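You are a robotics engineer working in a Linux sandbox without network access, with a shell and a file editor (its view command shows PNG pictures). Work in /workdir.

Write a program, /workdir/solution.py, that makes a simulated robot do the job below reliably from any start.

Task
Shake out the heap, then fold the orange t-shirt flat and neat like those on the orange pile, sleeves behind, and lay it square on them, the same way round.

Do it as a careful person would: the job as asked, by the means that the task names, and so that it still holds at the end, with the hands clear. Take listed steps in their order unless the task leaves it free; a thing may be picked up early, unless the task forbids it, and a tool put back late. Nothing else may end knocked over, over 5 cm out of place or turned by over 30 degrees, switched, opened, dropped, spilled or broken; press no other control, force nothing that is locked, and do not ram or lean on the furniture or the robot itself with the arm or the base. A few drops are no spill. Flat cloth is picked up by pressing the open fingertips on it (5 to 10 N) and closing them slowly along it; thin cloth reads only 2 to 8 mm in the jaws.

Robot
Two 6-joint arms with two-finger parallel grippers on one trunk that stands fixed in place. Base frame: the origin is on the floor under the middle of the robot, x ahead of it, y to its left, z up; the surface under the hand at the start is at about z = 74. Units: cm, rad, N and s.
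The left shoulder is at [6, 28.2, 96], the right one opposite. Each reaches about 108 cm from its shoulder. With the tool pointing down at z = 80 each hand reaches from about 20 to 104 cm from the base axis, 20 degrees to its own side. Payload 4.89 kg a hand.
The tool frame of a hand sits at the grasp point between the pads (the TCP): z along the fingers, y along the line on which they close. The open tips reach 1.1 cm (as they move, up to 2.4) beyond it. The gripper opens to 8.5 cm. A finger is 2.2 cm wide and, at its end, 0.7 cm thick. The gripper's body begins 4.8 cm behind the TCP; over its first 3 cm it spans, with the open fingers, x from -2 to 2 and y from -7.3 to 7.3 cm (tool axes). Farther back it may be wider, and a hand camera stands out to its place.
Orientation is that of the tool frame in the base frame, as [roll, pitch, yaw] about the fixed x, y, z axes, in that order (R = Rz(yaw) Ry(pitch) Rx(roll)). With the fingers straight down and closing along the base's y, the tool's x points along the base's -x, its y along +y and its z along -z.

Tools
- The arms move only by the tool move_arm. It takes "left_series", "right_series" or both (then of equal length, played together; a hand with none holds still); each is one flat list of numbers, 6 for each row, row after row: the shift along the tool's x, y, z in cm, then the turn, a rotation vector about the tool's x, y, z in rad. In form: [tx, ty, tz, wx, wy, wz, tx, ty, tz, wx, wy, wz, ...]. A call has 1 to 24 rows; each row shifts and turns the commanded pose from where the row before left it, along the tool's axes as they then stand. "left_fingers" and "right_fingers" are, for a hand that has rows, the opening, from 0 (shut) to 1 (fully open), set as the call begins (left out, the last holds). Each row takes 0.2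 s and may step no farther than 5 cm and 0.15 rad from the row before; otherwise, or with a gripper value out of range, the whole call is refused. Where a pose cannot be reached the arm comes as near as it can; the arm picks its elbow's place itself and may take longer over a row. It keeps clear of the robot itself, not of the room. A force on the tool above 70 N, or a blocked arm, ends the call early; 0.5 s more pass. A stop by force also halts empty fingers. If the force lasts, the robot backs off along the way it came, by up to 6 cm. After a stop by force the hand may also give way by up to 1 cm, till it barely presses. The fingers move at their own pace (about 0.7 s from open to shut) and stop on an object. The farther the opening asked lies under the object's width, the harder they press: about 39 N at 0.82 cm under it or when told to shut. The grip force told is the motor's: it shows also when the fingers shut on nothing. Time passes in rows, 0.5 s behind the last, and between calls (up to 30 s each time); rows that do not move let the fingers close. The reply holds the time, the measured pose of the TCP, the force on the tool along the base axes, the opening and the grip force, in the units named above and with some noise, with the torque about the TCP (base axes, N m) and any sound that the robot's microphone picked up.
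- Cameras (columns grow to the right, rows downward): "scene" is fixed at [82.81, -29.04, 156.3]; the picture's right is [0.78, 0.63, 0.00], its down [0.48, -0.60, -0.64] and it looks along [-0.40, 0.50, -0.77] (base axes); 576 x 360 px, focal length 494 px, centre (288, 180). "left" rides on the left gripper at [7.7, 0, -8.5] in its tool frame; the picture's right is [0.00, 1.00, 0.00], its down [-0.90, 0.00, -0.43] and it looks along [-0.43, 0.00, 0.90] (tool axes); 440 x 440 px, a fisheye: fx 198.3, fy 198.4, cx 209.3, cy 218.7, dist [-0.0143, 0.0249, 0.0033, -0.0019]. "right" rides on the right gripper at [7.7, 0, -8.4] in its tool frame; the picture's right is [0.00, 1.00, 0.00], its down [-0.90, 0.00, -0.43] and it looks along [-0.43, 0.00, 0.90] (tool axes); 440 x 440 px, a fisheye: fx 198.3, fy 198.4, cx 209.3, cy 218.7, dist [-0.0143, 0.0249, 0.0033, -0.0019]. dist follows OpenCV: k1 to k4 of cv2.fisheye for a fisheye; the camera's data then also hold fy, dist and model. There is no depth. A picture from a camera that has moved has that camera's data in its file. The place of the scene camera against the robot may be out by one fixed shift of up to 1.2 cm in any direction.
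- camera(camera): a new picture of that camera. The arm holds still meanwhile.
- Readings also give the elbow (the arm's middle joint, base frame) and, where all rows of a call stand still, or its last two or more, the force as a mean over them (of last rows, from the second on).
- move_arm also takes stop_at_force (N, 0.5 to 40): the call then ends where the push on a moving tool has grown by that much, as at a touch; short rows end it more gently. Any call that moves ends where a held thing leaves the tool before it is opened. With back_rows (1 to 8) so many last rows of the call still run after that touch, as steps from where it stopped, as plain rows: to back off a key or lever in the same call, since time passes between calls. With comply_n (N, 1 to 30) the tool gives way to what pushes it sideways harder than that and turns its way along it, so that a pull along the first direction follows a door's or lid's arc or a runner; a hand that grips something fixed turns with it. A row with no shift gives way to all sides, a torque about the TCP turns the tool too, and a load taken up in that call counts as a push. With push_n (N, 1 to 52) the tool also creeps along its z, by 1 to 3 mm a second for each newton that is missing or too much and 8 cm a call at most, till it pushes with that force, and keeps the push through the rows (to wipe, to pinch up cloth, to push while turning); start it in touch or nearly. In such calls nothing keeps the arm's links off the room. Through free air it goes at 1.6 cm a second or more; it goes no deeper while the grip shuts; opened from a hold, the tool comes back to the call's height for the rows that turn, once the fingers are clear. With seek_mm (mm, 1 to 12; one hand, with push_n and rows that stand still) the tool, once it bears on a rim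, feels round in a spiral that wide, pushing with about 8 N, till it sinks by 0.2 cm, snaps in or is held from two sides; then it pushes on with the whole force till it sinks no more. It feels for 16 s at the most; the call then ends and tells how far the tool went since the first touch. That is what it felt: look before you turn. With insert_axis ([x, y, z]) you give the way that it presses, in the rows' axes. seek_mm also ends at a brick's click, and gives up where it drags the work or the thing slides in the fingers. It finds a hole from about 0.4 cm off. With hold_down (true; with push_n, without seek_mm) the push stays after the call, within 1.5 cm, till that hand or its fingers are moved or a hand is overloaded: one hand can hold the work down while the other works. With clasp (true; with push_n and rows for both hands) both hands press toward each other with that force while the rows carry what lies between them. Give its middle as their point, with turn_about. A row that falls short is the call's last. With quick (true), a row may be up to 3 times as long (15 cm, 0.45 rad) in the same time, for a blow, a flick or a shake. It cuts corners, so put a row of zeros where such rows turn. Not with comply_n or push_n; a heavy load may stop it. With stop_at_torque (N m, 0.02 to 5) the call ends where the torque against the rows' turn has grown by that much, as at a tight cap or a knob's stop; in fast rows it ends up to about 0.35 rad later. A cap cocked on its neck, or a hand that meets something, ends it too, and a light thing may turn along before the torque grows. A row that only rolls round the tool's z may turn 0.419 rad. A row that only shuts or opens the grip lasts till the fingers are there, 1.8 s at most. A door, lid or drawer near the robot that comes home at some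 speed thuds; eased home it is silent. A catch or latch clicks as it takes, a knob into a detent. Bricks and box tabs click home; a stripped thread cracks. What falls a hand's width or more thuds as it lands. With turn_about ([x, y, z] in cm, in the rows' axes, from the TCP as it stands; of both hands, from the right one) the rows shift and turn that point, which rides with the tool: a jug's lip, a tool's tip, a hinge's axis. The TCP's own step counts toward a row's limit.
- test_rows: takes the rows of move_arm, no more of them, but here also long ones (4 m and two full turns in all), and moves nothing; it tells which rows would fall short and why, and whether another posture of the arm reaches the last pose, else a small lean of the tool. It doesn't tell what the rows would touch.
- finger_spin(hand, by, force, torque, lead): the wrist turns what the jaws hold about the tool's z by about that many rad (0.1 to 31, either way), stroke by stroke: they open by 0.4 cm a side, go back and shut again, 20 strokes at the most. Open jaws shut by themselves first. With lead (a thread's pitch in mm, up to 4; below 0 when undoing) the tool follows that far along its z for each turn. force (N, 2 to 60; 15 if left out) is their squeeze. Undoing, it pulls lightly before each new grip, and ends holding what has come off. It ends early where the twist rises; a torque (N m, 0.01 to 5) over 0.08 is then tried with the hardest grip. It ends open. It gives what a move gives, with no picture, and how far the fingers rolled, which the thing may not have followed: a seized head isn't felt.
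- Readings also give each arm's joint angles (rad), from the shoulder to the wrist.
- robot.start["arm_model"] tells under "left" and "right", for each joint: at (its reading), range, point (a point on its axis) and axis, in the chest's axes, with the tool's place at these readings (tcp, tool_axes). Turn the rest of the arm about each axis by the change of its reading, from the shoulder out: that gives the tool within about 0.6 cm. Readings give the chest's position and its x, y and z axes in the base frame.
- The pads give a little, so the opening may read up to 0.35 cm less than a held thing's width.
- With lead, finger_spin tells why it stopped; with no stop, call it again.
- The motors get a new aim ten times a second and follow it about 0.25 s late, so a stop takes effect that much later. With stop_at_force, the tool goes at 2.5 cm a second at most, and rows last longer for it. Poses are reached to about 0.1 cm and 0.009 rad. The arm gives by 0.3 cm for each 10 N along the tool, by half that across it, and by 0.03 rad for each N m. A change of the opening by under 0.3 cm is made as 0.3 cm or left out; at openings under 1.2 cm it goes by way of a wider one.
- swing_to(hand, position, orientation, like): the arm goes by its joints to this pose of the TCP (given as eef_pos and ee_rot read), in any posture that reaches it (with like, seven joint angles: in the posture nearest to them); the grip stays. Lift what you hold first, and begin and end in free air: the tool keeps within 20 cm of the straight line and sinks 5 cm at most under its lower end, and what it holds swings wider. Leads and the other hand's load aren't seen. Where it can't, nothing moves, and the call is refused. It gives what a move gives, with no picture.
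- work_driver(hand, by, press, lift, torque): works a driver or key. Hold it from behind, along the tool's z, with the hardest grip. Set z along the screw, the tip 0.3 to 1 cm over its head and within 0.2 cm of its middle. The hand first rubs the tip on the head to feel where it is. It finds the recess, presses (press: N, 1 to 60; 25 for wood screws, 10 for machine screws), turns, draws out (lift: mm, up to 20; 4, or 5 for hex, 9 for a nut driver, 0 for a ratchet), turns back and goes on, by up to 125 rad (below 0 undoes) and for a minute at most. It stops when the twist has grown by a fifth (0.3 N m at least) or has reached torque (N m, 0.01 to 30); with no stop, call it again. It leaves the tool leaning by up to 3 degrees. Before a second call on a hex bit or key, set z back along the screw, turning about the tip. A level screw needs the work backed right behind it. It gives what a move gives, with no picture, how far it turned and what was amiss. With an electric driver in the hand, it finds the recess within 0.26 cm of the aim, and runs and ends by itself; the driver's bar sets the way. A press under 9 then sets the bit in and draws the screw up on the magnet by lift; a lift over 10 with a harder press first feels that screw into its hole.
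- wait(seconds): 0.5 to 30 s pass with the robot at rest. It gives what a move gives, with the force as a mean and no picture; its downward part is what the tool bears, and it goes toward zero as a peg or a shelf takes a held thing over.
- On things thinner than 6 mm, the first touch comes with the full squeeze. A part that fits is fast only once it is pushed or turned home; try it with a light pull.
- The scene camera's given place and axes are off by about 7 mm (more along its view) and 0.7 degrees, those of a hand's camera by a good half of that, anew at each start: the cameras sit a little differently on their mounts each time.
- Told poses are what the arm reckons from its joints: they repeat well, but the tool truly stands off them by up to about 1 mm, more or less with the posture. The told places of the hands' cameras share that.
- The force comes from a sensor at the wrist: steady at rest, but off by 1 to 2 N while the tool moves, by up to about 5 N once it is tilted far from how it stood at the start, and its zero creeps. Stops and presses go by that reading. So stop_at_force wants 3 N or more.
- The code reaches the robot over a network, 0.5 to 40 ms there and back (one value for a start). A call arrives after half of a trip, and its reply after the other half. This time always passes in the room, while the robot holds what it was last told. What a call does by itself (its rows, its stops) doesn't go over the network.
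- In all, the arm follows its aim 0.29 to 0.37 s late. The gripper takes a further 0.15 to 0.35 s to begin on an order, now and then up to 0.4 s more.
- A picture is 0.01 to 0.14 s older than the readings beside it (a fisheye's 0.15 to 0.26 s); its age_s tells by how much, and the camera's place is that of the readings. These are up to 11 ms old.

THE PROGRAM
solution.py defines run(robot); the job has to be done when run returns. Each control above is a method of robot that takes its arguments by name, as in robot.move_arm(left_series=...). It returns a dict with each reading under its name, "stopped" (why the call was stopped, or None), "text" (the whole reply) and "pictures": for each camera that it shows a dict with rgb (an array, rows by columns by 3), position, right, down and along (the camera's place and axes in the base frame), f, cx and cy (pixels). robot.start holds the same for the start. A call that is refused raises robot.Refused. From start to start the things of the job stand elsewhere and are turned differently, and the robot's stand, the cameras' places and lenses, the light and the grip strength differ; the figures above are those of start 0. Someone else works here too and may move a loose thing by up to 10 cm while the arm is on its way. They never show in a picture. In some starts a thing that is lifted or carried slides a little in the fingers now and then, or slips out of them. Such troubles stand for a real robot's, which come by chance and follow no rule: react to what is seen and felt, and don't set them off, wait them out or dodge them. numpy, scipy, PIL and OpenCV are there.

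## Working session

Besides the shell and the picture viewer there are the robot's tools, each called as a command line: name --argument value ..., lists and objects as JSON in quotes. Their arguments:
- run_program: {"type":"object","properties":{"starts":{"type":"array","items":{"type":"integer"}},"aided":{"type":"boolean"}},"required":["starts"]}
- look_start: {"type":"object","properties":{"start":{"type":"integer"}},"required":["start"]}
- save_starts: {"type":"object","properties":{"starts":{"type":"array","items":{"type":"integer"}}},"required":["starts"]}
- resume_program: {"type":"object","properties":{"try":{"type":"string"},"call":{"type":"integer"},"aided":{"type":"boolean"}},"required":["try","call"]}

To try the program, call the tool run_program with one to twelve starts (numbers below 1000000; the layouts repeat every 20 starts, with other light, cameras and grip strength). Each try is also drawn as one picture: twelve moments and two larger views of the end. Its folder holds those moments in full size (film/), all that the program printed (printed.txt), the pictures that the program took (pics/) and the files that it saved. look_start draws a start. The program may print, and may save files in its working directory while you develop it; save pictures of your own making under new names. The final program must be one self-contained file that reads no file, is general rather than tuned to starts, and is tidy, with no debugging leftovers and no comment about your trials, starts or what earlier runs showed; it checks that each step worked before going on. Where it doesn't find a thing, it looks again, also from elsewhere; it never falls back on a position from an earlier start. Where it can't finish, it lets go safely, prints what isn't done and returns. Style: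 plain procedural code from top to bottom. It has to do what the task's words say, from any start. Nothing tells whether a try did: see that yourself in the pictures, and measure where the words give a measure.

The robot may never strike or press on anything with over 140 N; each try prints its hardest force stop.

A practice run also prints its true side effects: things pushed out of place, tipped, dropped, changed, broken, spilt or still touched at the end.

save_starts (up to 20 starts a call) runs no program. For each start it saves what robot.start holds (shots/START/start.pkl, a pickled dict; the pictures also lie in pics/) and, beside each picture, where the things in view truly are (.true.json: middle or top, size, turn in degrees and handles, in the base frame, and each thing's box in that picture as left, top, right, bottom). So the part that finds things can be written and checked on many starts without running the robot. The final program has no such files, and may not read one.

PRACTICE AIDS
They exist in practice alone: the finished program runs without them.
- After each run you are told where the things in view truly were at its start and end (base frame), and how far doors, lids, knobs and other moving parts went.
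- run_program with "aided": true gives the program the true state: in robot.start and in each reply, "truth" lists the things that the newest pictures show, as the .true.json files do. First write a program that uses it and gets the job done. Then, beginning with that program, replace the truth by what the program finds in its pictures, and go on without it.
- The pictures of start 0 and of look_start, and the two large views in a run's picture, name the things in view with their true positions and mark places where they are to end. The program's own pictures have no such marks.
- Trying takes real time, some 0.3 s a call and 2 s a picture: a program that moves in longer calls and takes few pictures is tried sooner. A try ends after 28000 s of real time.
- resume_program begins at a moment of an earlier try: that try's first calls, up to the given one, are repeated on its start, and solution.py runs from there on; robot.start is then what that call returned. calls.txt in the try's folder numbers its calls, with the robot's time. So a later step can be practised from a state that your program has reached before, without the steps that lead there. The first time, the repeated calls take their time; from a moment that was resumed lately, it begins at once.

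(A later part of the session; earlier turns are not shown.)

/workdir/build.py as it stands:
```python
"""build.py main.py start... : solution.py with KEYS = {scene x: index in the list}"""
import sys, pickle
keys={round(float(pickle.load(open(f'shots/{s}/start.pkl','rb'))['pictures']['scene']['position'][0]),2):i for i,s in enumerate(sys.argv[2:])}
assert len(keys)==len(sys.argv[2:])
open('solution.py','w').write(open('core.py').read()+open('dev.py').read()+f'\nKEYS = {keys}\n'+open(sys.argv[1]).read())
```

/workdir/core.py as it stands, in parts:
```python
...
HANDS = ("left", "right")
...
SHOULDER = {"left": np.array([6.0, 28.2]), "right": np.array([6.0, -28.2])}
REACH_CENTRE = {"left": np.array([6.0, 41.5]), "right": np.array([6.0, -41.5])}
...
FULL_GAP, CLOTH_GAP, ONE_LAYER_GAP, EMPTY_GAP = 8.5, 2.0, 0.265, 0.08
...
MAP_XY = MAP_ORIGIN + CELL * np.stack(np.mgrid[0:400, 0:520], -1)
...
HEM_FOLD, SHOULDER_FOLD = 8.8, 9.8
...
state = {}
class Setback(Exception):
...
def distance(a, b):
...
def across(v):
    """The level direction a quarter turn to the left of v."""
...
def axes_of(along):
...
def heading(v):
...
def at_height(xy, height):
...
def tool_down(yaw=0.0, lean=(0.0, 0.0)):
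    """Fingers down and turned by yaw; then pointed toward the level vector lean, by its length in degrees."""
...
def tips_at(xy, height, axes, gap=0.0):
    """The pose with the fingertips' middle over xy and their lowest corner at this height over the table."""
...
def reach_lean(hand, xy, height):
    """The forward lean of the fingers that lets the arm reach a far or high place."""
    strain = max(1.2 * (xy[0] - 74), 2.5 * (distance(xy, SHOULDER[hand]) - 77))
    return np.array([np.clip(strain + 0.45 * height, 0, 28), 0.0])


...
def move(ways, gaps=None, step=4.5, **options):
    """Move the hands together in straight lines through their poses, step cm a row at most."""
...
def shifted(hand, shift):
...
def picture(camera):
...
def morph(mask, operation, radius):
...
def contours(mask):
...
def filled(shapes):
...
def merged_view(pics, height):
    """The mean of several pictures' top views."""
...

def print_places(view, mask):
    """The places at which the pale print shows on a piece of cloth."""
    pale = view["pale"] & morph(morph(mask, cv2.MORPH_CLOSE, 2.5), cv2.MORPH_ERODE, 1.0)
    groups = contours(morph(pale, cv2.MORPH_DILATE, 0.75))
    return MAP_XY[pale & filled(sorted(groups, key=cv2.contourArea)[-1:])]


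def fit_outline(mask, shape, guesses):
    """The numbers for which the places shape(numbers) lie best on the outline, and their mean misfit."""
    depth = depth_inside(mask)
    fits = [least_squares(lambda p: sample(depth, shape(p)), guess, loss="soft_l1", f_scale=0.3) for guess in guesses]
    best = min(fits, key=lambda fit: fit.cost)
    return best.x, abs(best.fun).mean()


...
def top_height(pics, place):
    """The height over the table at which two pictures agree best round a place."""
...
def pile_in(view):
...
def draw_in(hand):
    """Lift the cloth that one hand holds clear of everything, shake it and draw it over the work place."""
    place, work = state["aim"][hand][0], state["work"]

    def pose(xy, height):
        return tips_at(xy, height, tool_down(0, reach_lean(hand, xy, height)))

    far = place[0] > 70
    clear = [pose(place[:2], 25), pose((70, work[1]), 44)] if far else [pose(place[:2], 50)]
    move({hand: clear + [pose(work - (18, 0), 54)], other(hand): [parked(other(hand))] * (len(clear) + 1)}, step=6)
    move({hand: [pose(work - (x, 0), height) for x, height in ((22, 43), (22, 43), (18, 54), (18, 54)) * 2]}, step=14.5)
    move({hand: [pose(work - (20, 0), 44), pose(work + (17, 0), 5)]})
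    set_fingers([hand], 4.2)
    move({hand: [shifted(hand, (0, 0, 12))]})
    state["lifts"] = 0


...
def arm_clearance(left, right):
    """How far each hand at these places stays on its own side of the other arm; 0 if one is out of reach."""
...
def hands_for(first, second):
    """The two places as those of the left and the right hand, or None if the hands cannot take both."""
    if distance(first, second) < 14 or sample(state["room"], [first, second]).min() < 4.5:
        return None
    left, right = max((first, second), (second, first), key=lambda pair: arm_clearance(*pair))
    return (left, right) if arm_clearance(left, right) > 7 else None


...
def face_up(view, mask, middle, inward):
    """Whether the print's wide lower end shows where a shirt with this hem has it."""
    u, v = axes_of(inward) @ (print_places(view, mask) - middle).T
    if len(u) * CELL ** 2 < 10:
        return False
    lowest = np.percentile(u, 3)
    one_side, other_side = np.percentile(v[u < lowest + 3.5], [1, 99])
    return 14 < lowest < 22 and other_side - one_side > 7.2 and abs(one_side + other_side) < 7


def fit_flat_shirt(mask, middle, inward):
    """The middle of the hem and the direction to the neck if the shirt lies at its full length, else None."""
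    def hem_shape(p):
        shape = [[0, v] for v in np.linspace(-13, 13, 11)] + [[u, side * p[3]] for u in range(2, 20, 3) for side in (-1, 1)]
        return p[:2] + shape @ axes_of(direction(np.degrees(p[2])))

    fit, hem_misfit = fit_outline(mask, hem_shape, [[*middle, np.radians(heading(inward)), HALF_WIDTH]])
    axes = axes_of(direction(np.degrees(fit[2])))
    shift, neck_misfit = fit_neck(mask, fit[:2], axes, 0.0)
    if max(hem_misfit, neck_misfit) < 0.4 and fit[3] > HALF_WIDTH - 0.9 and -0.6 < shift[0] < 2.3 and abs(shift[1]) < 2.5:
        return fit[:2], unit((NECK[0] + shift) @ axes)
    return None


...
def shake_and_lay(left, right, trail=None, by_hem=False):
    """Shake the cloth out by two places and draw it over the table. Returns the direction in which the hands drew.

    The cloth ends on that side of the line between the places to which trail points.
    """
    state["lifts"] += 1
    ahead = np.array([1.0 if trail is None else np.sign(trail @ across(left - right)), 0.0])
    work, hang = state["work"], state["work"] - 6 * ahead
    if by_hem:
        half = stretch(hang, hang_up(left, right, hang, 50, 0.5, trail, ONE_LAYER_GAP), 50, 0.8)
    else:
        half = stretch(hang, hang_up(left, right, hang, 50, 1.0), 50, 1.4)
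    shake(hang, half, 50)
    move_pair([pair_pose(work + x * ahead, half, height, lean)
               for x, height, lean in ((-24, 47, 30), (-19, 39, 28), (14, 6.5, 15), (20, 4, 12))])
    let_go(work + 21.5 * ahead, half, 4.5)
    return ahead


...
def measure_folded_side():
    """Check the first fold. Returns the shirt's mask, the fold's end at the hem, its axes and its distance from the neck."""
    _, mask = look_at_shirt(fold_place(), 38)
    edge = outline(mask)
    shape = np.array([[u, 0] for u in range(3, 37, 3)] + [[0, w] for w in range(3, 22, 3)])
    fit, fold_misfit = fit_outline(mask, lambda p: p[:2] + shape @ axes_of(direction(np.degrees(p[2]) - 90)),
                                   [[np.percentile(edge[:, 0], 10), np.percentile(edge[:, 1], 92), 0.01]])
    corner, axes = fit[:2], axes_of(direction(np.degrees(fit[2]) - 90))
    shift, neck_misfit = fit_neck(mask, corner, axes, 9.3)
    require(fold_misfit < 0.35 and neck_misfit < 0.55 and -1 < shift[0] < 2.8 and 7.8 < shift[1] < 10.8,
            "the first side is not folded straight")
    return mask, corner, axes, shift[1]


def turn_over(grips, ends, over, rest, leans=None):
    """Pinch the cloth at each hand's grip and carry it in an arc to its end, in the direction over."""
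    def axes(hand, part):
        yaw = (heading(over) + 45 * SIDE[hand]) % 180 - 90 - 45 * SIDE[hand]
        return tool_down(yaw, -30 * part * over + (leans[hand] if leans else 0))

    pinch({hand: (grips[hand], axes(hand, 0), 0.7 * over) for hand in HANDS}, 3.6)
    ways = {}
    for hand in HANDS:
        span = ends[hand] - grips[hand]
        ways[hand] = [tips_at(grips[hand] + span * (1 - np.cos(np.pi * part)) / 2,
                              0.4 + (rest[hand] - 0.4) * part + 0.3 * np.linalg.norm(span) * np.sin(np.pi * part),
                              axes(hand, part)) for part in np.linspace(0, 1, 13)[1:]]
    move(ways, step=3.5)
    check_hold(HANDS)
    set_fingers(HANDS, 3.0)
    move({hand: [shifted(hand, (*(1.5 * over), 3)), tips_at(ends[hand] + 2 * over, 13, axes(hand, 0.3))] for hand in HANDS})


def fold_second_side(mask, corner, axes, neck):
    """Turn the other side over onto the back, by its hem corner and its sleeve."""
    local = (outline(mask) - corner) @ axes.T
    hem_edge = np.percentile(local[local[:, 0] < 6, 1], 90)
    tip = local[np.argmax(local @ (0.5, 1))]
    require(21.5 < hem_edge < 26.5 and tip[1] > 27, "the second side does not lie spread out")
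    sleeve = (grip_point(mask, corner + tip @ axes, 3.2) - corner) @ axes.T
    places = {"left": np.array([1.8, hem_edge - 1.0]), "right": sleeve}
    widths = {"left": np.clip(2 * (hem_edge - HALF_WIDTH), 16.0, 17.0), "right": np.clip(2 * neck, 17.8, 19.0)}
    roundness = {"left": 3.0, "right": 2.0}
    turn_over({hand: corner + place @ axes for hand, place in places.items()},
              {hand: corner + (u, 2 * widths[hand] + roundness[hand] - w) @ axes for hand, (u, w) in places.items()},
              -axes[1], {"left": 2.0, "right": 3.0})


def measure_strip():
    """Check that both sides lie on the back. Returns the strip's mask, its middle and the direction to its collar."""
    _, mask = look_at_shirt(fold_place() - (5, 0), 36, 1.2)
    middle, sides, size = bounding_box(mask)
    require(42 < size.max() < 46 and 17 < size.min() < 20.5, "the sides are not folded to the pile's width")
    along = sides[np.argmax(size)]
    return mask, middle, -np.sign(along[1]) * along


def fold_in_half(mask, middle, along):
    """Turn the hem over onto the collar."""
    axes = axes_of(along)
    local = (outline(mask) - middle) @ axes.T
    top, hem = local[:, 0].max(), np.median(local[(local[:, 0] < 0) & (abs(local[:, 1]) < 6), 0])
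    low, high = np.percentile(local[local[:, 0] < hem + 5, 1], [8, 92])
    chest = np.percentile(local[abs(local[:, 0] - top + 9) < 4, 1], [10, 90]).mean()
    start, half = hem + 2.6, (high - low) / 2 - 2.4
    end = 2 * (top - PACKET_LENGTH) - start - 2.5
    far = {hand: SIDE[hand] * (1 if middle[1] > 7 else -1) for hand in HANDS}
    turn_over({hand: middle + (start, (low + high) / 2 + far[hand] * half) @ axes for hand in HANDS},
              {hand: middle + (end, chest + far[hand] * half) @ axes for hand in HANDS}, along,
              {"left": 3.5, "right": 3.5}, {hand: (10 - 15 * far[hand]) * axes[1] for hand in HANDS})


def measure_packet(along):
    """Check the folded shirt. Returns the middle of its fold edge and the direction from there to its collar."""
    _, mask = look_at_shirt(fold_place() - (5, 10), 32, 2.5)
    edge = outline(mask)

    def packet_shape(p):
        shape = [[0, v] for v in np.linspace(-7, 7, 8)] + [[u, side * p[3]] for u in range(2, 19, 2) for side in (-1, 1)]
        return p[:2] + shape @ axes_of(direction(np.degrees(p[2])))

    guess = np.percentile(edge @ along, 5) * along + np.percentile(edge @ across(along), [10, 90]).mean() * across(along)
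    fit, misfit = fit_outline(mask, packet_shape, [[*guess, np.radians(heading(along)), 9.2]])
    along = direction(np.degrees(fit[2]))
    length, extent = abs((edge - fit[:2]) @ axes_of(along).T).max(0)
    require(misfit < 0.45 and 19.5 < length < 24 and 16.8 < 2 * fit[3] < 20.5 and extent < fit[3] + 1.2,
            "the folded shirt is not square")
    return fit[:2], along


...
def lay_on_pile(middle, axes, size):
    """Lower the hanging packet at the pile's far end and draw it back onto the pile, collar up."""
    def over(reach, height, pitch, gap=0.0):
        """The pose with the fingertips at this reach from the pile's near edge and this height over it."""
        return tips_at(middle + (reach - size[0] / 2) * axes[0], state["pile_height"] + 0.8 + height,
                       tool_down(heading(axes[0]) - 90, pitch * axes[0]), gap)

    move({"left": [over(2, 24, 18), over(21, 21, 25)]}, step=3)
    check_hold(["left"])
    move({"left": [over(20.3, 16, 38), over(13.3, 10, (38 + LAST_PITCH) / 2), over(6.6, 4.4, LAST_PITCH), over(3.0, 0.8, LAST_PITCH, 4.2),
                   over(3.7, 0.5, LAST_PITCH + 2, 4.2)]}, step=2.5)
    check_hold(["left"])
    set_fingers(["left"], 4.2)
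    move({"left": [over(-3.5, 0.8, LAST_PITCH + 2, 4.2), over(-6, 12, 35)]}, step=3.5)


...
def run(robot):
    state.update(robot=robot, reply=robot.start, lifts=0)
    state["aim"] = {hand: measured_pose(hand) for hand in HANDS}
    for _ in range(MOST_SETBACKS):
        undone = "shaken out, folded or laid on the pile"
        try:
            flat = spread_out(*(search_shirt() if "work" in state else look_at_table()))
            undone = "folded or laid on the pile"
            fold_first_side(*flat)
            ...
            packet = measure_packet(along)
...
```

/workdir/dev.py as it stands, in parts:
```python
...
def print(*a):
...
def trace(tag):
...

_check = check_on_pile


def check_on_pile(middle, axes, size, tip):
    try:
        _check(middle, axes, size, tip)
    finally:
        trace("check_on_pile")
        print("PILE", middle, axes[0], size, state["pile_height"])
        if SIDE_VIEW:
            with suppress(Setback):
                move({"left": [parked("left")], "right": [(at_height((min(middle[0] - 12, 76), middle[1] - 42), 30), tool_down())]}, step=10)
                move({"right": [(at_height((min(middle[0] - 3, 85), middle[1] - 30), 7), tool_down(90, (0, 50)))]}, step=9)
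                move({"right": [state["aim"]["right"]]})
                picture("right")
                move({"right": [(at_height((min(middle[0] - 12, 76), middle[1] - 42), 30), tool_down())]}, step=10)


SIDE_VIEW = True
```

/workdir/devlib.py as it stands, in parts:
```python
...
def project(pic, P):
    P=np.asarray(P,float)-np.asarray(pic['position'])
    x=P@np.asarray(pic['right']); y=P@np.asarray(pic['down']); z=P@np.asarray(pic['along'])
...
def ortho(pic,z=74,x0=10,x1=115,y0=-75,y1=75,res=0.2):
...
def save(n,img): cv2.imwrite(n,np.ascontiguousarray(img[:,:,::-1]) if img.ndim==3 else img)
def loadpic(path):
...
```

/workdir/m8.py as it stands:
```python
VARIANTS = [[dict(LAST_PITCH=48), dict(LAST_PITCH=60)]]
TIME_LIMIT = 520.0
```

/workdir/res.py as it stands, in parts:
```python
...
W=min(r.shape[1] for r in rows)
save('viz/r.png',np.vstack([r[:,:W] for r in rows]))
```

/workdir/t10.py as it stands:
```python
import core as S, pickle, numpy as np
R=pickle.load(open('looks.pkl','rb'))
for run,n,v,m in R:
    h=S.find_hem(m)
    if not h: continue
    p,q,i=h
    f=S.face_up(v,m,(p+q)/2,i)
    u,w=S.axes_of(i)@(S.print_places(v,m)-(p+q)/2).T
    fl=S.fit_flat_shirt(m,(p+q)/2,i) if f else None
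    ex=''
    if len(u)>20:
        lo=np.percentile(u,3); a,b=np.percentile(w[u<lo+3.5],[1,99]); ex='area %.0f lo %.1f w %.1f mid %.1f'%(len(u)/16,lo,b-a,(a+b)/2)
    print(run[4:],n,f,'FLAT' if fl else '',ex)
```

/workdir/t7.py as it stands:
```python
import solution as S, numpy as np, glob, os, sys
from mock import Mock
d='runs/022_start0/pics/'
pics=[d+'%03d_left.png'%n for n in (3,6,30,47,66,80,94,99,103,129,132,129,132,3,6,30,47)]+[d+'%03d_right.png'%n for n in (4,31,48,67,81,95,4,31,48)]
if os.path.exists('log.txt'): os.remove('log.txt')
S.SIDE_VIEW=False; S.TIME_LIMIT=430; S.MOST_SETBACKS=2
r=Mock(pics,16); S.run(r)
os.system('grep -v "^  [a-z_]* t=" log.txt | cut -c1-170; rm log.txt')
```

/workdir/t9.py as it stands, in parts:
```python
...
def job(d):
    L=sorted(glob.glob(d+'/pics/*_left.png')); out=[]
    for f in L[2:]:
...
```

View /workdir/viz/z.png

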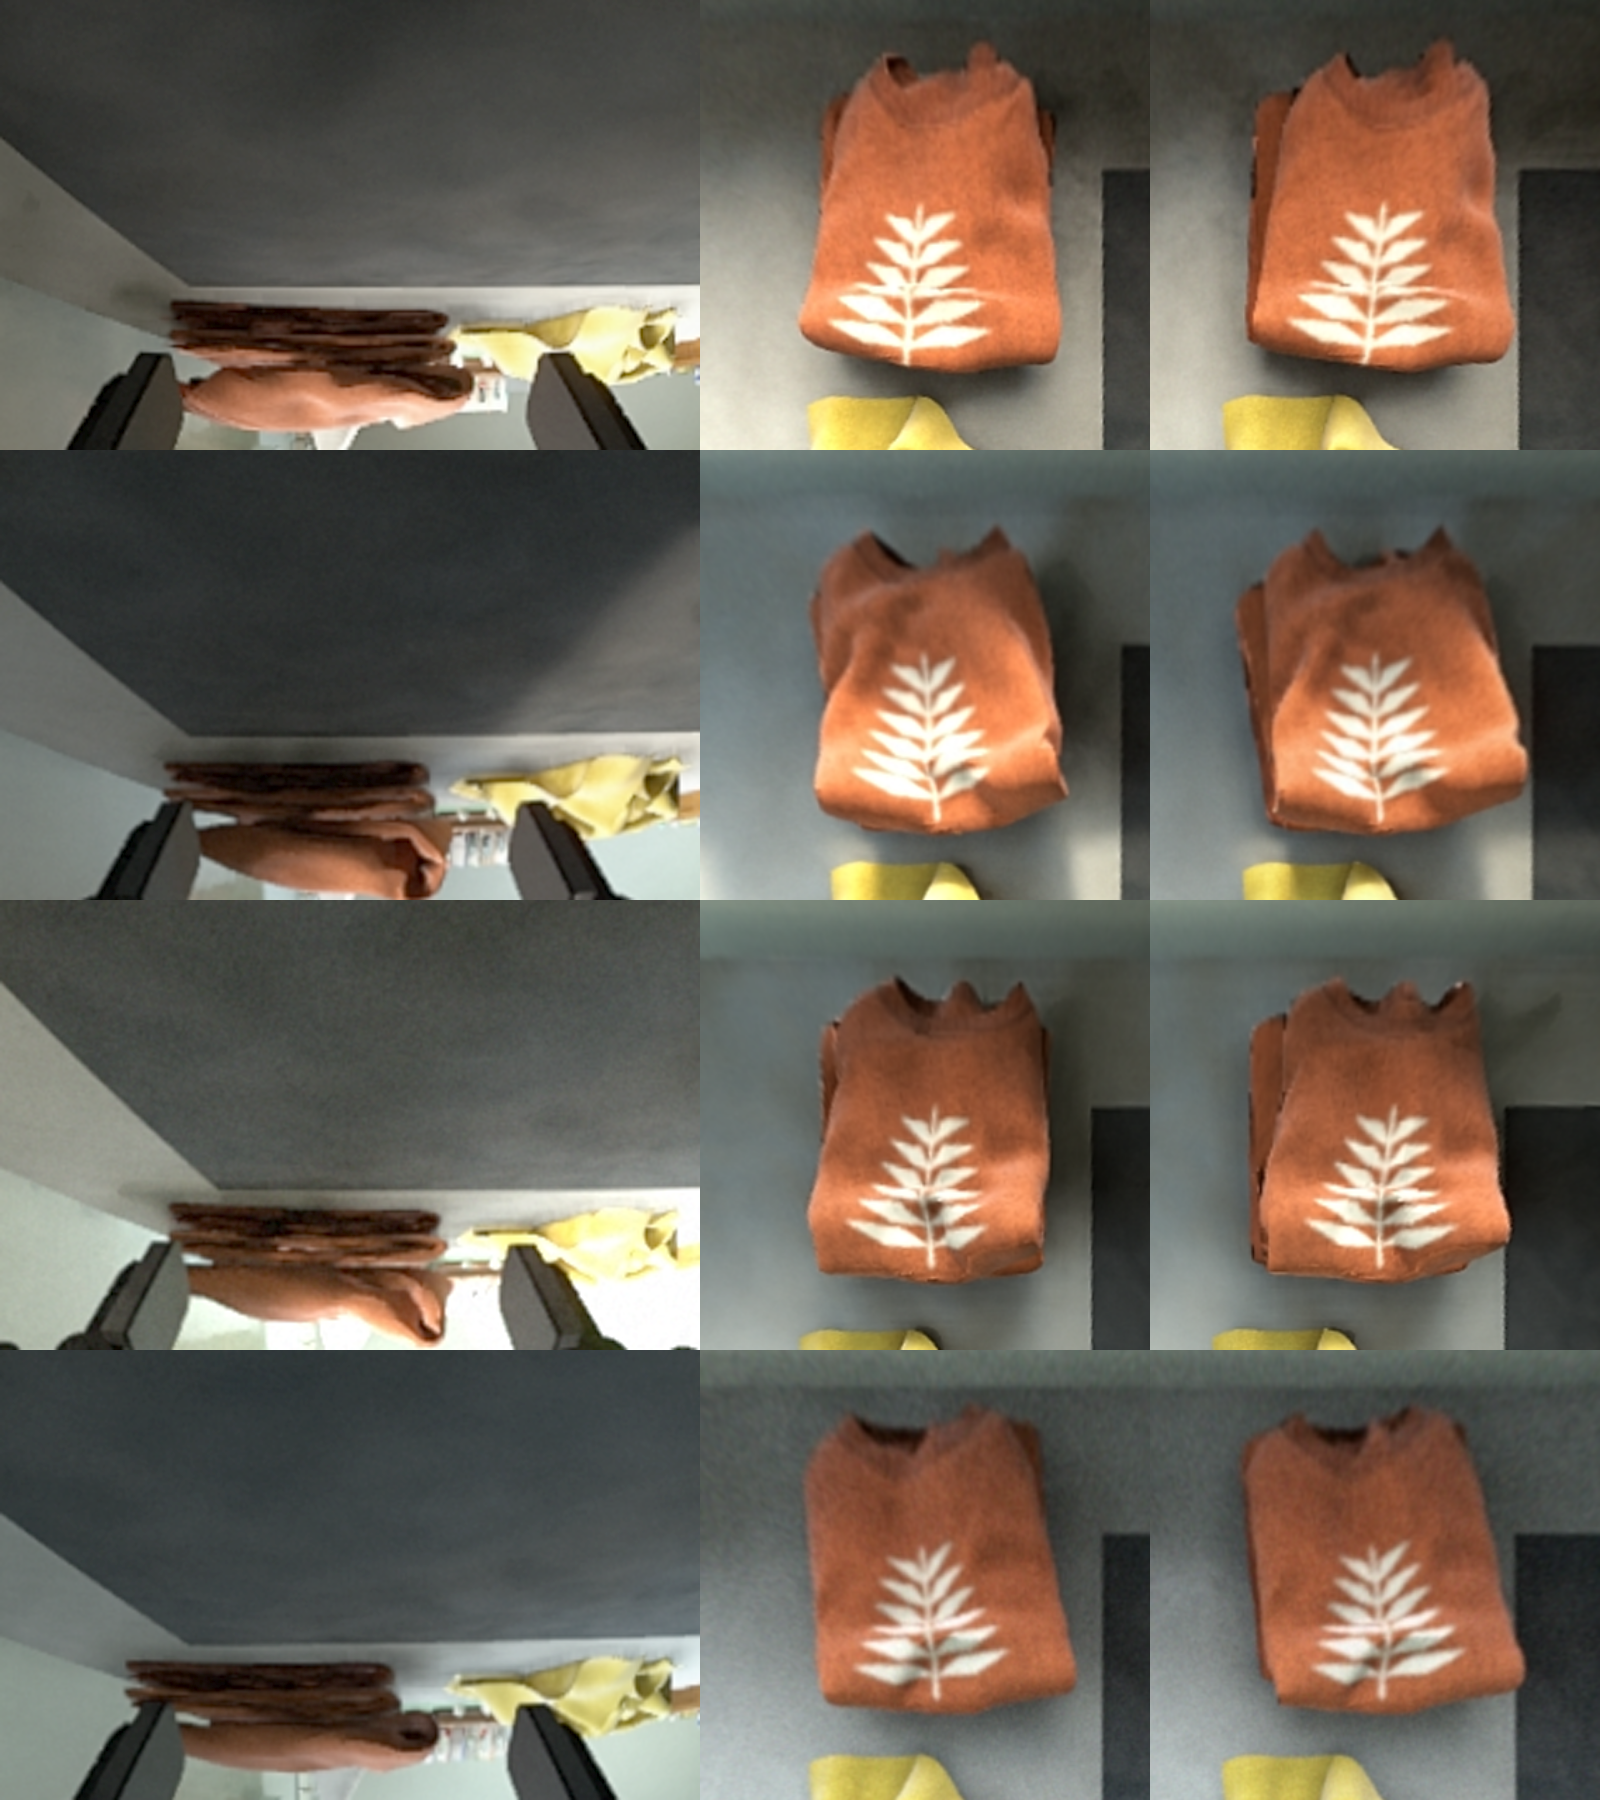

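```bash
cd /workdir && cat > res1.py <<'EOF'
"""strip + packet of every completed half fold"""
import sys, glob, re, cv2, numpy as np
from devlib import *
tiles=[]; H=230
for d in sys.argv[1:]:
    L=[loadpic(f) for f in sorted(glob.glob(d+'/pics/*_left.png'))[1:]]
    for i,p in enumerate(L):
        if abs(p['position'][2]-114.3)<1 and p['along'][2]<-0.85:
            ims=[]
            for q,z,b in zip(L[i-1:i+1],(75.5,76.5),((35,61,24),(35,61,14))):
                yc=q['position'][1]-13; im=ortho(q,z,b[0],b[1],yc-b[2],yc+b[2],0.1)
                ims.append(cv2.resize(im,(im.shape[1]*H//im.shape[0],H),interpolation=cv2.INTER_AREA))
            im=np.hstack(ims)[:,:660].copy(); im=(255*(im/255.)**0.8).astype(np.uint8); cv2.putText(im,d.split('/')[-1],(4,14),0,0.5,(0,255,255),1); tiles.append(im)
while len(tiles)%3: tiles.append(tiles[0]*0)
save('viz/r.png',np.vstack([np.hstack(tiles[i:i+3]) for i in range(0,len(tiles),3)]))
EOF
python3 res1.py runs/025_start*; python3 - <<'EOF'
import glob,cv2,numpy as np
from devlib import *
im=cv2.imread('viz/r.png')
ims=[]
for s in (15,17,11):
    L=sorted(glob.glob('runs/025_start%d/pics/*_left.png'%s))[-2:]
    for f in L:
        p=loadpic(f); p0=loadpic(L[0]); x,y=p0['position'][0]+17,p0['position'][1]+7
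        ims.append(cv2.resize(ortho(p,77.6,x-17,x+15,y-16,y+16,0.1),(330,330))[:,:,::-1])
cv2.imwrite('viz/r.png',np.vstack([im,np.hstack(ims)]))
EOF
```

```text
(no output)
```

View /workdir/viz/r.png

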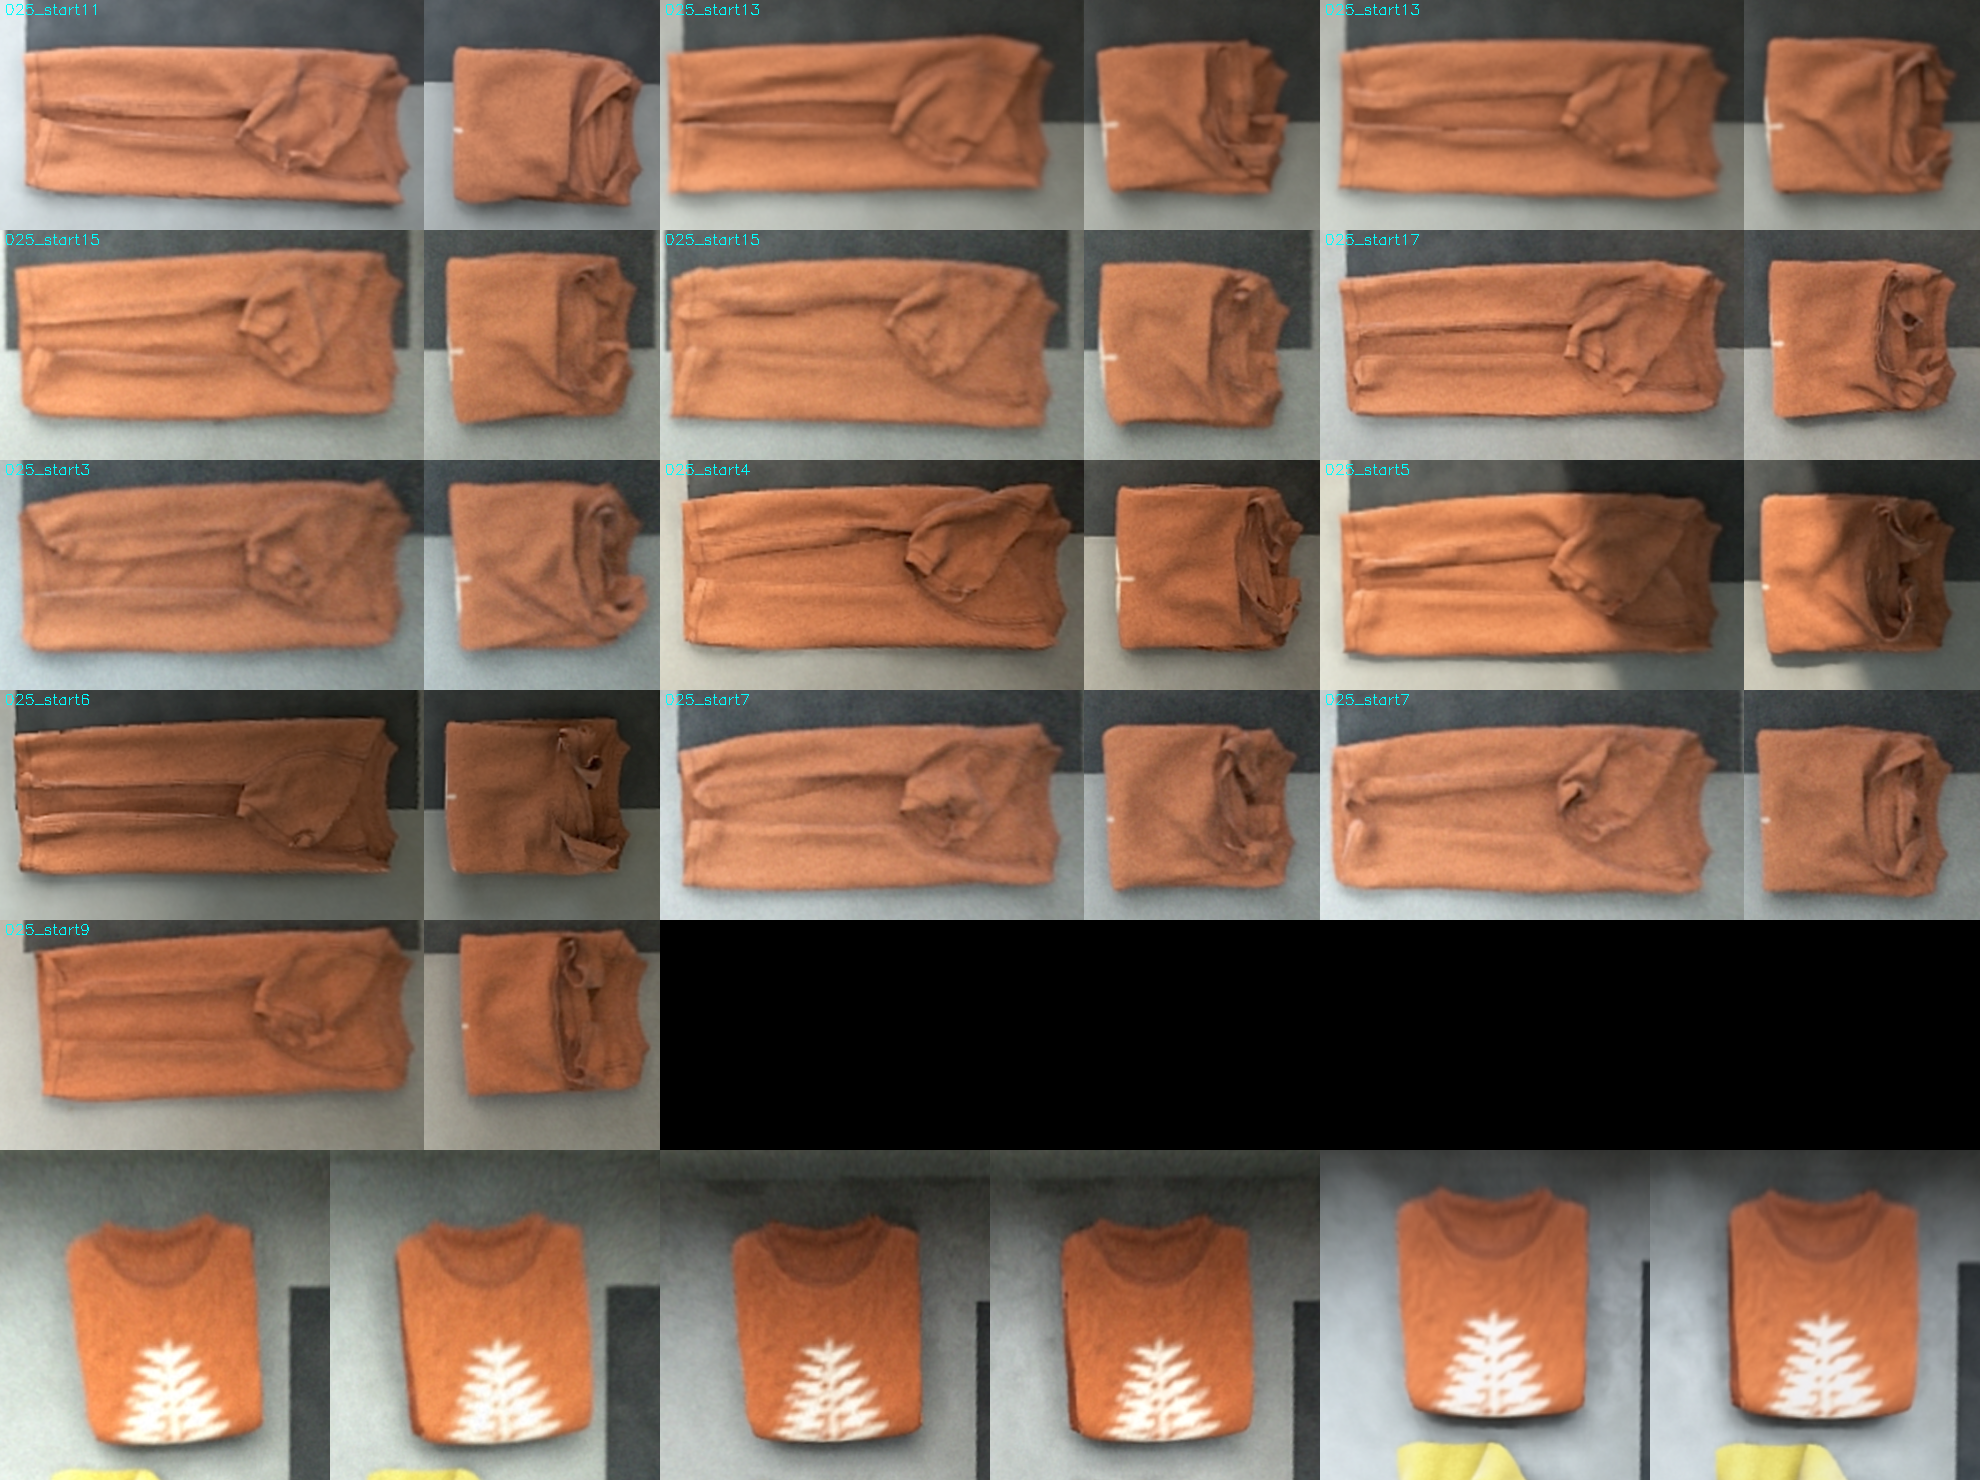

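```bash
cd /workdir && for n in measure_folded_side measure_strip measure_packet lay_on_pile; do echo -n "$n: "; grep -h -A1 "^  $n t=" runs/02[45]_*/log.txt | grep -o "top [0-9.]*" | awk '{printf "%.1f ", $2-74}'; echo; done; grep -h "^  take_packet" runs/02[45]_*/log.txt | grep -o "gap [0-9.]* r" | tr '\n' ' '; cat > t11.py <<'EOF'
import core as S, glob, numpy as np, cv2, sys
from devlib import loadpic
for d in sorted(glob.glob('runs/02[45]_start*')):
    F=sorted(glob.glob(d+'/pics/*_left.png'))[1:]; L=[loadpic(f) for f in F]
    P=[i for i,p in enumerate(L) if abs(p['position'][2]-110.7)<1.2 and p['along'][0]>0.55]
    for i in P[:4:2]:
        pics=L[i:i+2]; S.state['pile']=np.array([pics[0]['position'][0]+17,pics[0]['position'][1]+7])
        h=S.top_height(pics,S.state['pile']); v=S.merged_view(pics,h); m=S.pile_in(v); pp=S.print_places(v,m)
        print(d[5:],F[i][-12:-9],'%.1f'%h,'area %.0f'%(len(pp)/16),np.round(np.ptp(pp,axis=0),1) if len(pp) else '')
EOF
python3 - <<'EOF'
s=open('core.py').read()
s=s.replace("morph(morph(mask, cv2.MORPH_CLOSE, 2.5), cv2.MORPH_ERODE, 1.0)","morph(filled([cv2.convexHull(max(contours(mask), key=len))]) & morph(mask, cv2.MORPH_DILATE, 3.0), cv2.MORPH_ERODE, 1.0)")
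open('core.py','w').write(s)
EOF
python3 t11.py | paste - - ; python3 t9.py 'runs/025_*'; python3 t10.py | grep -v "True" | grep area
```

```text
measure_folded_side: 2.7 2.3 2.8 2.9 3.1 2.9 3.1 3.0 3.3 2.5 2.3 2.7 2.7 2.5 2.7 3.0 2.8 2.5 2.5 2.7 3.2 2.4 
measure_strip: 4.0 3.6 2.7 3.3 4.1 3.5 4.3 3.3 3.6 4.4 3.1 3.6 3.4 4.0 3.2 3.6 3.7 2.7 4.0 3.9 3.1 
measure_packet: 5.6 4.9 5.0 5.3 4.4 5.2 5.1 5.9 5.1 5.6 4.8 5.1 5.7 5.2 5.3 6.0 5.6 6.0 5.3 6.0 
lay_on_pile: 9.8 8.8 8.8 9.0 8.2 8.4 9.7 8.7 9.0 10.4 10.1 8.1 
gap 0.70 r gap 0.68 r gap 0.68 r gap 0.48 r gap 0.48 r gap 0.39 r gap 0.64 r gap 0.68 r gap 0.80 r gap 0.71 r gap 0.65 r gap 0.76 r 024_start0 095 3.4 area 42 [8.2 9.8]	024_start0 115 8.2 area 56 [10.8  9.5]
024_start1 094 3.4 area 43 [ 9.2 10.2]	024_start1 114 7.6 area 54 [ 9.8 10.8]
024_start10 203 4.0 area 42 [9.  9.8]	024_start10 221 8.0 area 58 [ 9.8 10.2]
024_start12 092 3.6 area 42 [ 8.5 10.2]	024_start12 111 7.8 area 64 [12. 10.]
024_start16 094 3.8 area 42 [ 8.8 10.2]	024_start16 113 7.6 area 55 [10.  10.2]
024_start2 094 2.6 area 41 [ 8.2 10.2]	024_start2 113 6.8 area 69 [12.5  9.8]
024_start3 222 4.2 area 42 [ 9.  10.2]	024_start3 240 8.8 area 54 [10.2  9.8]
024_start5 178 3.2 area 41 [8.8 9.8]	024_start5 196 6.8 area 53 [10.  10.5]
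025_start11 323 4.0 area 44 [ 8.5 10.8]	025_start13 346 3.4 area 41 [ 8.8 10.2]
025_start15 115 3.6 area 42 [8.8 9.8]	025_start15 252 3.6 area 42 [8.5 9.8]
025_start17 249 3.6 area 42 [ 8.5 10.5]	025_start3 117 4.0 area 42 [ 9.  10.2]
025_start4 116 4.0 area 42 [ 8.8 10.5]	025_start4 135 8.8 area 56 [ 9.8 10.5]
025_start5 183 3.2 area 41 [8.8 9.8]	025_start5 201 7.0 area 57 [11.   9.8]
025_start6 259 3.6 area 42 [ 8.2 10. ]	025_start6 276 7.8 area 53 [10.5  9.8]
025_start7 115 3.6 area 42 [ 8.8 10.5]	025_start7 256 3.6 area 42 [ 8.5 10.2]
025_start9 300 3.0 area 44 [ 9.2 10.2]	
143
start11 32 False  area 21 lo 21.7 w 7.2 mid -0.6
start13 32 False  area 20 lo 21.3 w 5.7 mid 0.0
start13 273 False  area 39 lo 8.2 w 2.1 mid -17.5
start14 47 False  area 10 lo 7.4 w 0.8 mid -15.9
start15 31 False  area 22 lo 19.6 w 5.9 mid 0.2
start15 177 False  area 20 lo 14.1 w 1.3 mid 17.2
start15 193 False  area 53 lo 26.8 w 11.4 mid 35.4
start17 32 False  area 22 lo 20.4 w 6.3 mid 0.4
start17 192 False  area 23 lo 13.7 w 2.2 mid -16.7
start3 32 False  area 22 lo 20.4 w 5.9 mid 0.2
start4 33 False  area 23 lo 20.1 w 6.3 mid 0.8
start5 33 False  area 60 lo 13.4 w 7.4 mid 3.7
start6 48 False  area 35 lo 8.1 w 8.6 mid -11.6
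start6 65 False  area 9 lo 24.0 w 3.5 mid -17.8
start7 32 False  area 26 lo 19.9 w 6.5 mid -0.0
start7 181 False  area 6 lo 5.1 w 1.4 mid 15.0
start7 199 False  area 38 lo 10.5 w 2.0 mid -17.2
start8 49 False  area 9 lo 10.5 w 0.8 mid -15.9
start8 300 False  area 2 lo 35.5 w 2.8 mid -13.7
start9 185 False  area 45 lo 6.9 w 2.1 mid -16.3
start9 241 False  area 47 lo 7.3 w 2.3 mid -15.2
```

```bash
cd /workdir && python3 - <<'EOF'
s=open('core.py').read()
def rep(a,b,n=1):
    global s
    assert s.count(a)==n,(a,s.count(a))
    s=s.replace(a,b)
a=s.index('def print_places'); b=s.index('def fit_outline')
s=s[:a]+'''def print_places(view, mask):
    """The places at which the pale print shows on a piece of cloth."""
    hull = filled([cv2.convexHull(max(contours(mask), key=len))])
    pale = view["pale"] & morph(hull, cv2.MORPH_ERODE, 1.0)
    groups = contours(morph(pale, cv2.MORPH_DILATE, 0.75))
    return MAP_XY[pale & filled(sorted(groups, key=cv2.contourArea)[-1:])]


'''+s[b:]
rep('''    u, v = axes_of(inward) @ (print_places(view, mask) - middle).T
''','''    midriff = abs((MAP_XY - middle) @ across(inward)) < 11
    u, v = axes_of(inward) @ (print_places(view, mask & midriff) - middle).T
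''')
rep('other_side - one_side > 7.2','other_side - one_side > 7.8')
rep('-0.6 < shift[0] < 2.3','-1.4 < shift[0] < 2.3')
rep('2.5 * (distance(xy, SHOULDER[hand]) - 77))','2.4 * (distance(xy, REACH_CENTRE[hand]) - 79))')
rep('pose(work + (17, 0), 5)]','pose((work[0] + 17, work[1] / 3), 5)]')
rep('''    left, right = max((first, second), (second, first), key=lambda pair: arm_clearance(*pair))
    return (left, right) if arm_clearance(left, right) > 7 else None
''','''    grips = max((first, second), (second, first), key=lambda pair: arm_clearance(*pair))
    just_tried = distance(grips, state["grips"]).max() < 1.5
    return grips if arm_clearance(*grips) > 9.5 and not just_tried else None
''')
rep('''    state["lifts"] += 1
''','''    state["lifts"], state["grips"] = state["lifts"] + 1, (left, right)
''')
rep('lifts=0)','lifts=0, grips=np.zeros((2, 2)))')
rep('''    move({hand: [shifted(hand, (*(1.5 * over), 3)), tips_at(ends[hand] + 2 * over, 13, axes(hand, 0.3))] for hand in HANDS})
''','''    move({hand: [tips_at(ends[hand] + 4.5 * over, brush[hand], axes(hand, 0.3), 3.0)] for hand in HANDS}, step=1.5)
    move({hand: [tips_at(ends[hand] + 5 * over, 13, axes(hand, 0.3))] for hand in HANDS})
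''')
rep('def turn_over(grips, ends, over, rest, leans=None):','def turn_over(grips, ends, over, rest, brush, leans=None):')
rep('{"left": 2.0, "right": 3.0})','{"left": 2.0, "right": 3.0}, {"left": 2.5, "right": BRUSH[0]})')
rep('{"left": 3.5, "right": 3.5}, ','{"left": 3.5, "right": 3.5}, {"left": BRUSH[1], "right": BRUSH[1]}, ')
rep('np.clip(2 * neck, 17.8, 19.0)','np.clip(2 * neck, *SHOULDERS)')
rep('7.8 < shift[1] < 10.8','7.8 < shift[1] < 11.4')
rep('17 < size.min() < 20.5','17 < size.min() < 21.2')
rep('16.8 < 2 * fit[3] < 20.5 and extent < fit[3] + 1.2','16.8 < 2 * fit[3] < 21 and extent < fit[3] + 1.6')
rep('over(6.6, 4.4, LAST_PITCH), over(3.0, 0.8, LAST_PITCH, 4.2),\n                   over(3.7, 0.5, LAST_PITCH + 2, 4.2)]','over(7.2, 4.4, LAST_PITCH), over(3.8, 0.8, LAST_PITCH, 4.2),\n                   over(4.5, 0.5, LAST_PITCH + 2, 4.2)]')
open('core.py','w').write(s)

d=open('dev.py').read()
d=d[:d.index('_check = check_on_pile')]+'''_check = check_on_pile


def dev_views(middle):
    trace("check_on_pile")
    move({"left": [(at_height((min(middle[0] - 7.7, 84), middle[1]), 30), tool_down(-180))]}, {"left": FULL_GAP}, step=10)
    move({"left": [state["aim"]["left"]]})
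    picture("left")
    away = (at_height((min(middle[0] - 12, 76), middle[1] - 42), 30), tool_down())
    move({"left": [(at_height((66, middle[1] + 6), 32), tool_down())], "right": [away]}, step=10)
    move({"right": [(at_height((min(middle[0] - 3, 85), middle[1] - 30), 9), tool_down(90, (0, 50)))]}, step=9)
    move({"right": [state["aim"]["right"]]})
    picture("right")
    move({"right": [away]}, step=10)


def pat(middle, axes, size):
    for reach in (2.5, 11):
        xy = middle + (reach - size[0] / 2) * axes[0]
        tool = tool_down(heading(axes[0]), 20 * axes[0])
        move({"left": [tips_at(xy, 16, tool, 8.5), tips_at(xy, 10, tool, 8.5)]}, {"left": 8.5})
        move({"left": [tips_at(xy, 5, tool, 8.5)]}, stop_at_force=5)
        trace("pat")
        move({"left": [tips_at(xy, 16, tool, 8.5)]})
    move({"left": [(at_height((min(middle[0] - 12, 80), middle[1]), 28), tool_down())]})


def check_on_pile(middle, axes, size, tip):
    try:
        _check(middle, axes, size, tip)
    except Setback as e:
        print("Setback:", str(e))
    print("PILE", middle, axes[0], size, state["pile_height"])
    if SIDE_VIEW:
        try:
            dev_views(middle)
            pat(middle, axes, size)
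            dev_views(middle)
            picture("scene")
        except Setback as e:
            print("Setback: dev", str(e))


SIDE_VIEW = True
'''
open('dev.py','w').write(d)
open('m8.py','w').write('''A, B = dict(SHOULDER_FOLD=9.8, SHOULDERS=(17.8, 19.0)), dict(SHOULDER_FOLD=10.6, SHOULDERS=(19.2, 20.2))
VARIANTS = [[dict(BRUSH=(3.0, 3.3)), dict(BRUSH=(2.4, 2.5))], [A, A, B, B]]
TIME_LIMIT, LAST_PITCH = 380.0, 60
''')
import core as S, kin, numpy as np
for m in ((86,42.6),(93,50),(97.9,46),(83,32)):
    print(m,[np.round(x,2) for x in kin.ik('left',S.at_height((min(m[0]-7.7,84),m[1]),30),S.tool_down(-180))])
EOF
python3 t10.py | awk '{print $1,$2,$3,$4}' | tr '\n' ';' | cut -c1-2500; python3 t11.py | grep -c "area [4-7]"; python3 build.py m8.py 0 1; python3 t7.py 0 | tail -5
```

```text
(86, 42.6) [array([-0.15,  0.57,  1.1 ,  1.65,  1.65, -3.05]), np.float64(5.15)]
(93, 50) [array([-0.22,  0.75,  0.79,  1.52,  1.67, -3.05]), np.float64(6.68)]
(97.9, 46) [array([-0.18,  0.74,  0.82,  1.54,  1.66, -3.05]), np.float64(5.75)]
(83, 32) [array([-0.03,  0.5 ,  1.21,  1.7 ,  1.61, -3.05]), np.float64(2.48)]
start11 32 False area;start11 50 True area;start11 67 True FLAT;start11 87 True area;start11 104 True FLAT;start11 123 True area;start11 140 True FLAT;start11 154 False ;start11 250 False ;start11 267 True area;start11 282 True FLAT;start13 32 False area;start13 50 True area;start13 69 True FLAT;start13 273 False area;start13 291 True area;start13 306 True FLAT;start14 30 True area;start14 47 False area;start14 67 False ;start14 86 True area;start14 103 True FLAT;start14 121 True area;start14 138 True area;start14 221 True area;start14 237 True area;start14 252 True area;start14 267 True FLAT;start15 31 False area;start15 50 True area;start15 67 True FLAT;start15 177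 False area;start15 193 False area;start15 210 True FLAT;start17 32 False area;start17 52 True area;start17 69 True FLAT;start17 173 False ;start17 192 False area;start17 208 True FLAT;start3 32 False area;start3 50 True area;start3 70 True FLAT;start4 33 False area;start4 51 True area;start4 68 True FLAT;start5 33 False area;start5 71 True FLAT;start5 90 True area;start5 107 True FLAT;start5 125 True area;start5 141 True FLAT;start6 30 True area;start6 48 False area;start6 65 False area;start6 84 True area;start6 102 True FLAT;start6 118 True area;start6 136 True FLAT;start6 185 True area;start6 202 True area;start6 218 True FLAT;start7 32 False area;start7 49 True area;start7 67 True FLAT;start7 181 False area;start7 199 False area;start7 215 True FLAT;start8 31 True area;start8 49 False area;start8 67 False ;start8 87 True area;start8 105 True FLAT;start8 122 True area;start8 140 True FLAT;start8 203 True area;start8 219 True area;start8 240 True area;start8 255 True FLAT;start8 300 False area;start8 317 True area;start8 333 True FLAT;start9 31 True area;start9 49 True FLAT;start9 69 True area;start9 86 True FLAT;start9 104 True area;start9 120 True FLAT;start9 168 False ;start9 185 False area;start9 226 False ;start9 241 False area;start9 258 True FLAT;
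31
print_tip -> [86.25 43.00]
  check check_on_pile True size=[21.50 18.00] tip=[83.75 42.50] height=7.80 off=[2.50 0.50]
  check check_on_pile True size=[21.50 18.00] tip=[83.75 42.50] height=7.80 off=[2.50 0.50] [-10.88 -10.38] [13.62 9.38]
PILE [85.38 42.38] [1.00 -0.00] [21.50 18.00] 3.40
The shirt lies folded on the pile.
```

```bash
cd /workdir && python3 - <<'EOF'
d=open('dev.py').read()
d=d.replace("at_height((min(middle[0] - 7.7, 84), middle[1]), 30), tool_down(-180))","at_height((min(middle[0] - 7, 84), middle[1] - 3.3), 30), tool_down(-155))")
open('dev.py','w').write(d)
import core as S, kin, numpy as np
for m in ((86,42.6),(93,50),(97.9,46),(83,32),(95,55),(93,33)):
    print(m,[np.round(x,2) for x in kin.ik('left',S.at_height((min(m[0]-7,84),m[1]-3.3),30),S.tool_down(-155))],
      round(kin.ik('left',*S.tips_at(np.array(m),16,S.tool_down(0,(20,0)),8.5))[1],2), round(kin.ik('left',S.at_height((min(m[0]-12,80),m[1]),28),S.tool_down())[1],2))
EOF
python3 build.py m8.py 0 1 2 3 6 8 9 11 14 16 18 19
```

```text
(86, 42.6) [array([-0.15,  0.57,  1.1 ,  1.66,  1.57, -2.85]), np.float64(0.0)] 0.0 0.0
(93, 50) [array([-0.23,  0.71,  0.86,  1.57,  1.57, -2.94]), np.float64(0.0)] 0.0 0.0
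(97.9, 46) [array([-0.18,  0.71,  0.86,  1.57,  1.57, -2.89]), np.float64(0.0)] 0.0 0.0
(83, 32) [array([-0.  ,  0.52,  1.17,  1.69,  1.57, -2.71]), np.float64(0.0)] 0.0 0.0
(95, 55) [array([-0.29,  0.73,  0.83,  1.56,  1.57, -3.  ]), np.float64(0.0)] 0.0 0.0
(93, 33) [array([-0.01,  0.74,  0.81,  1.55,  1.57, -2.72]), np.float64(0.0)] 0.0 0.0
```

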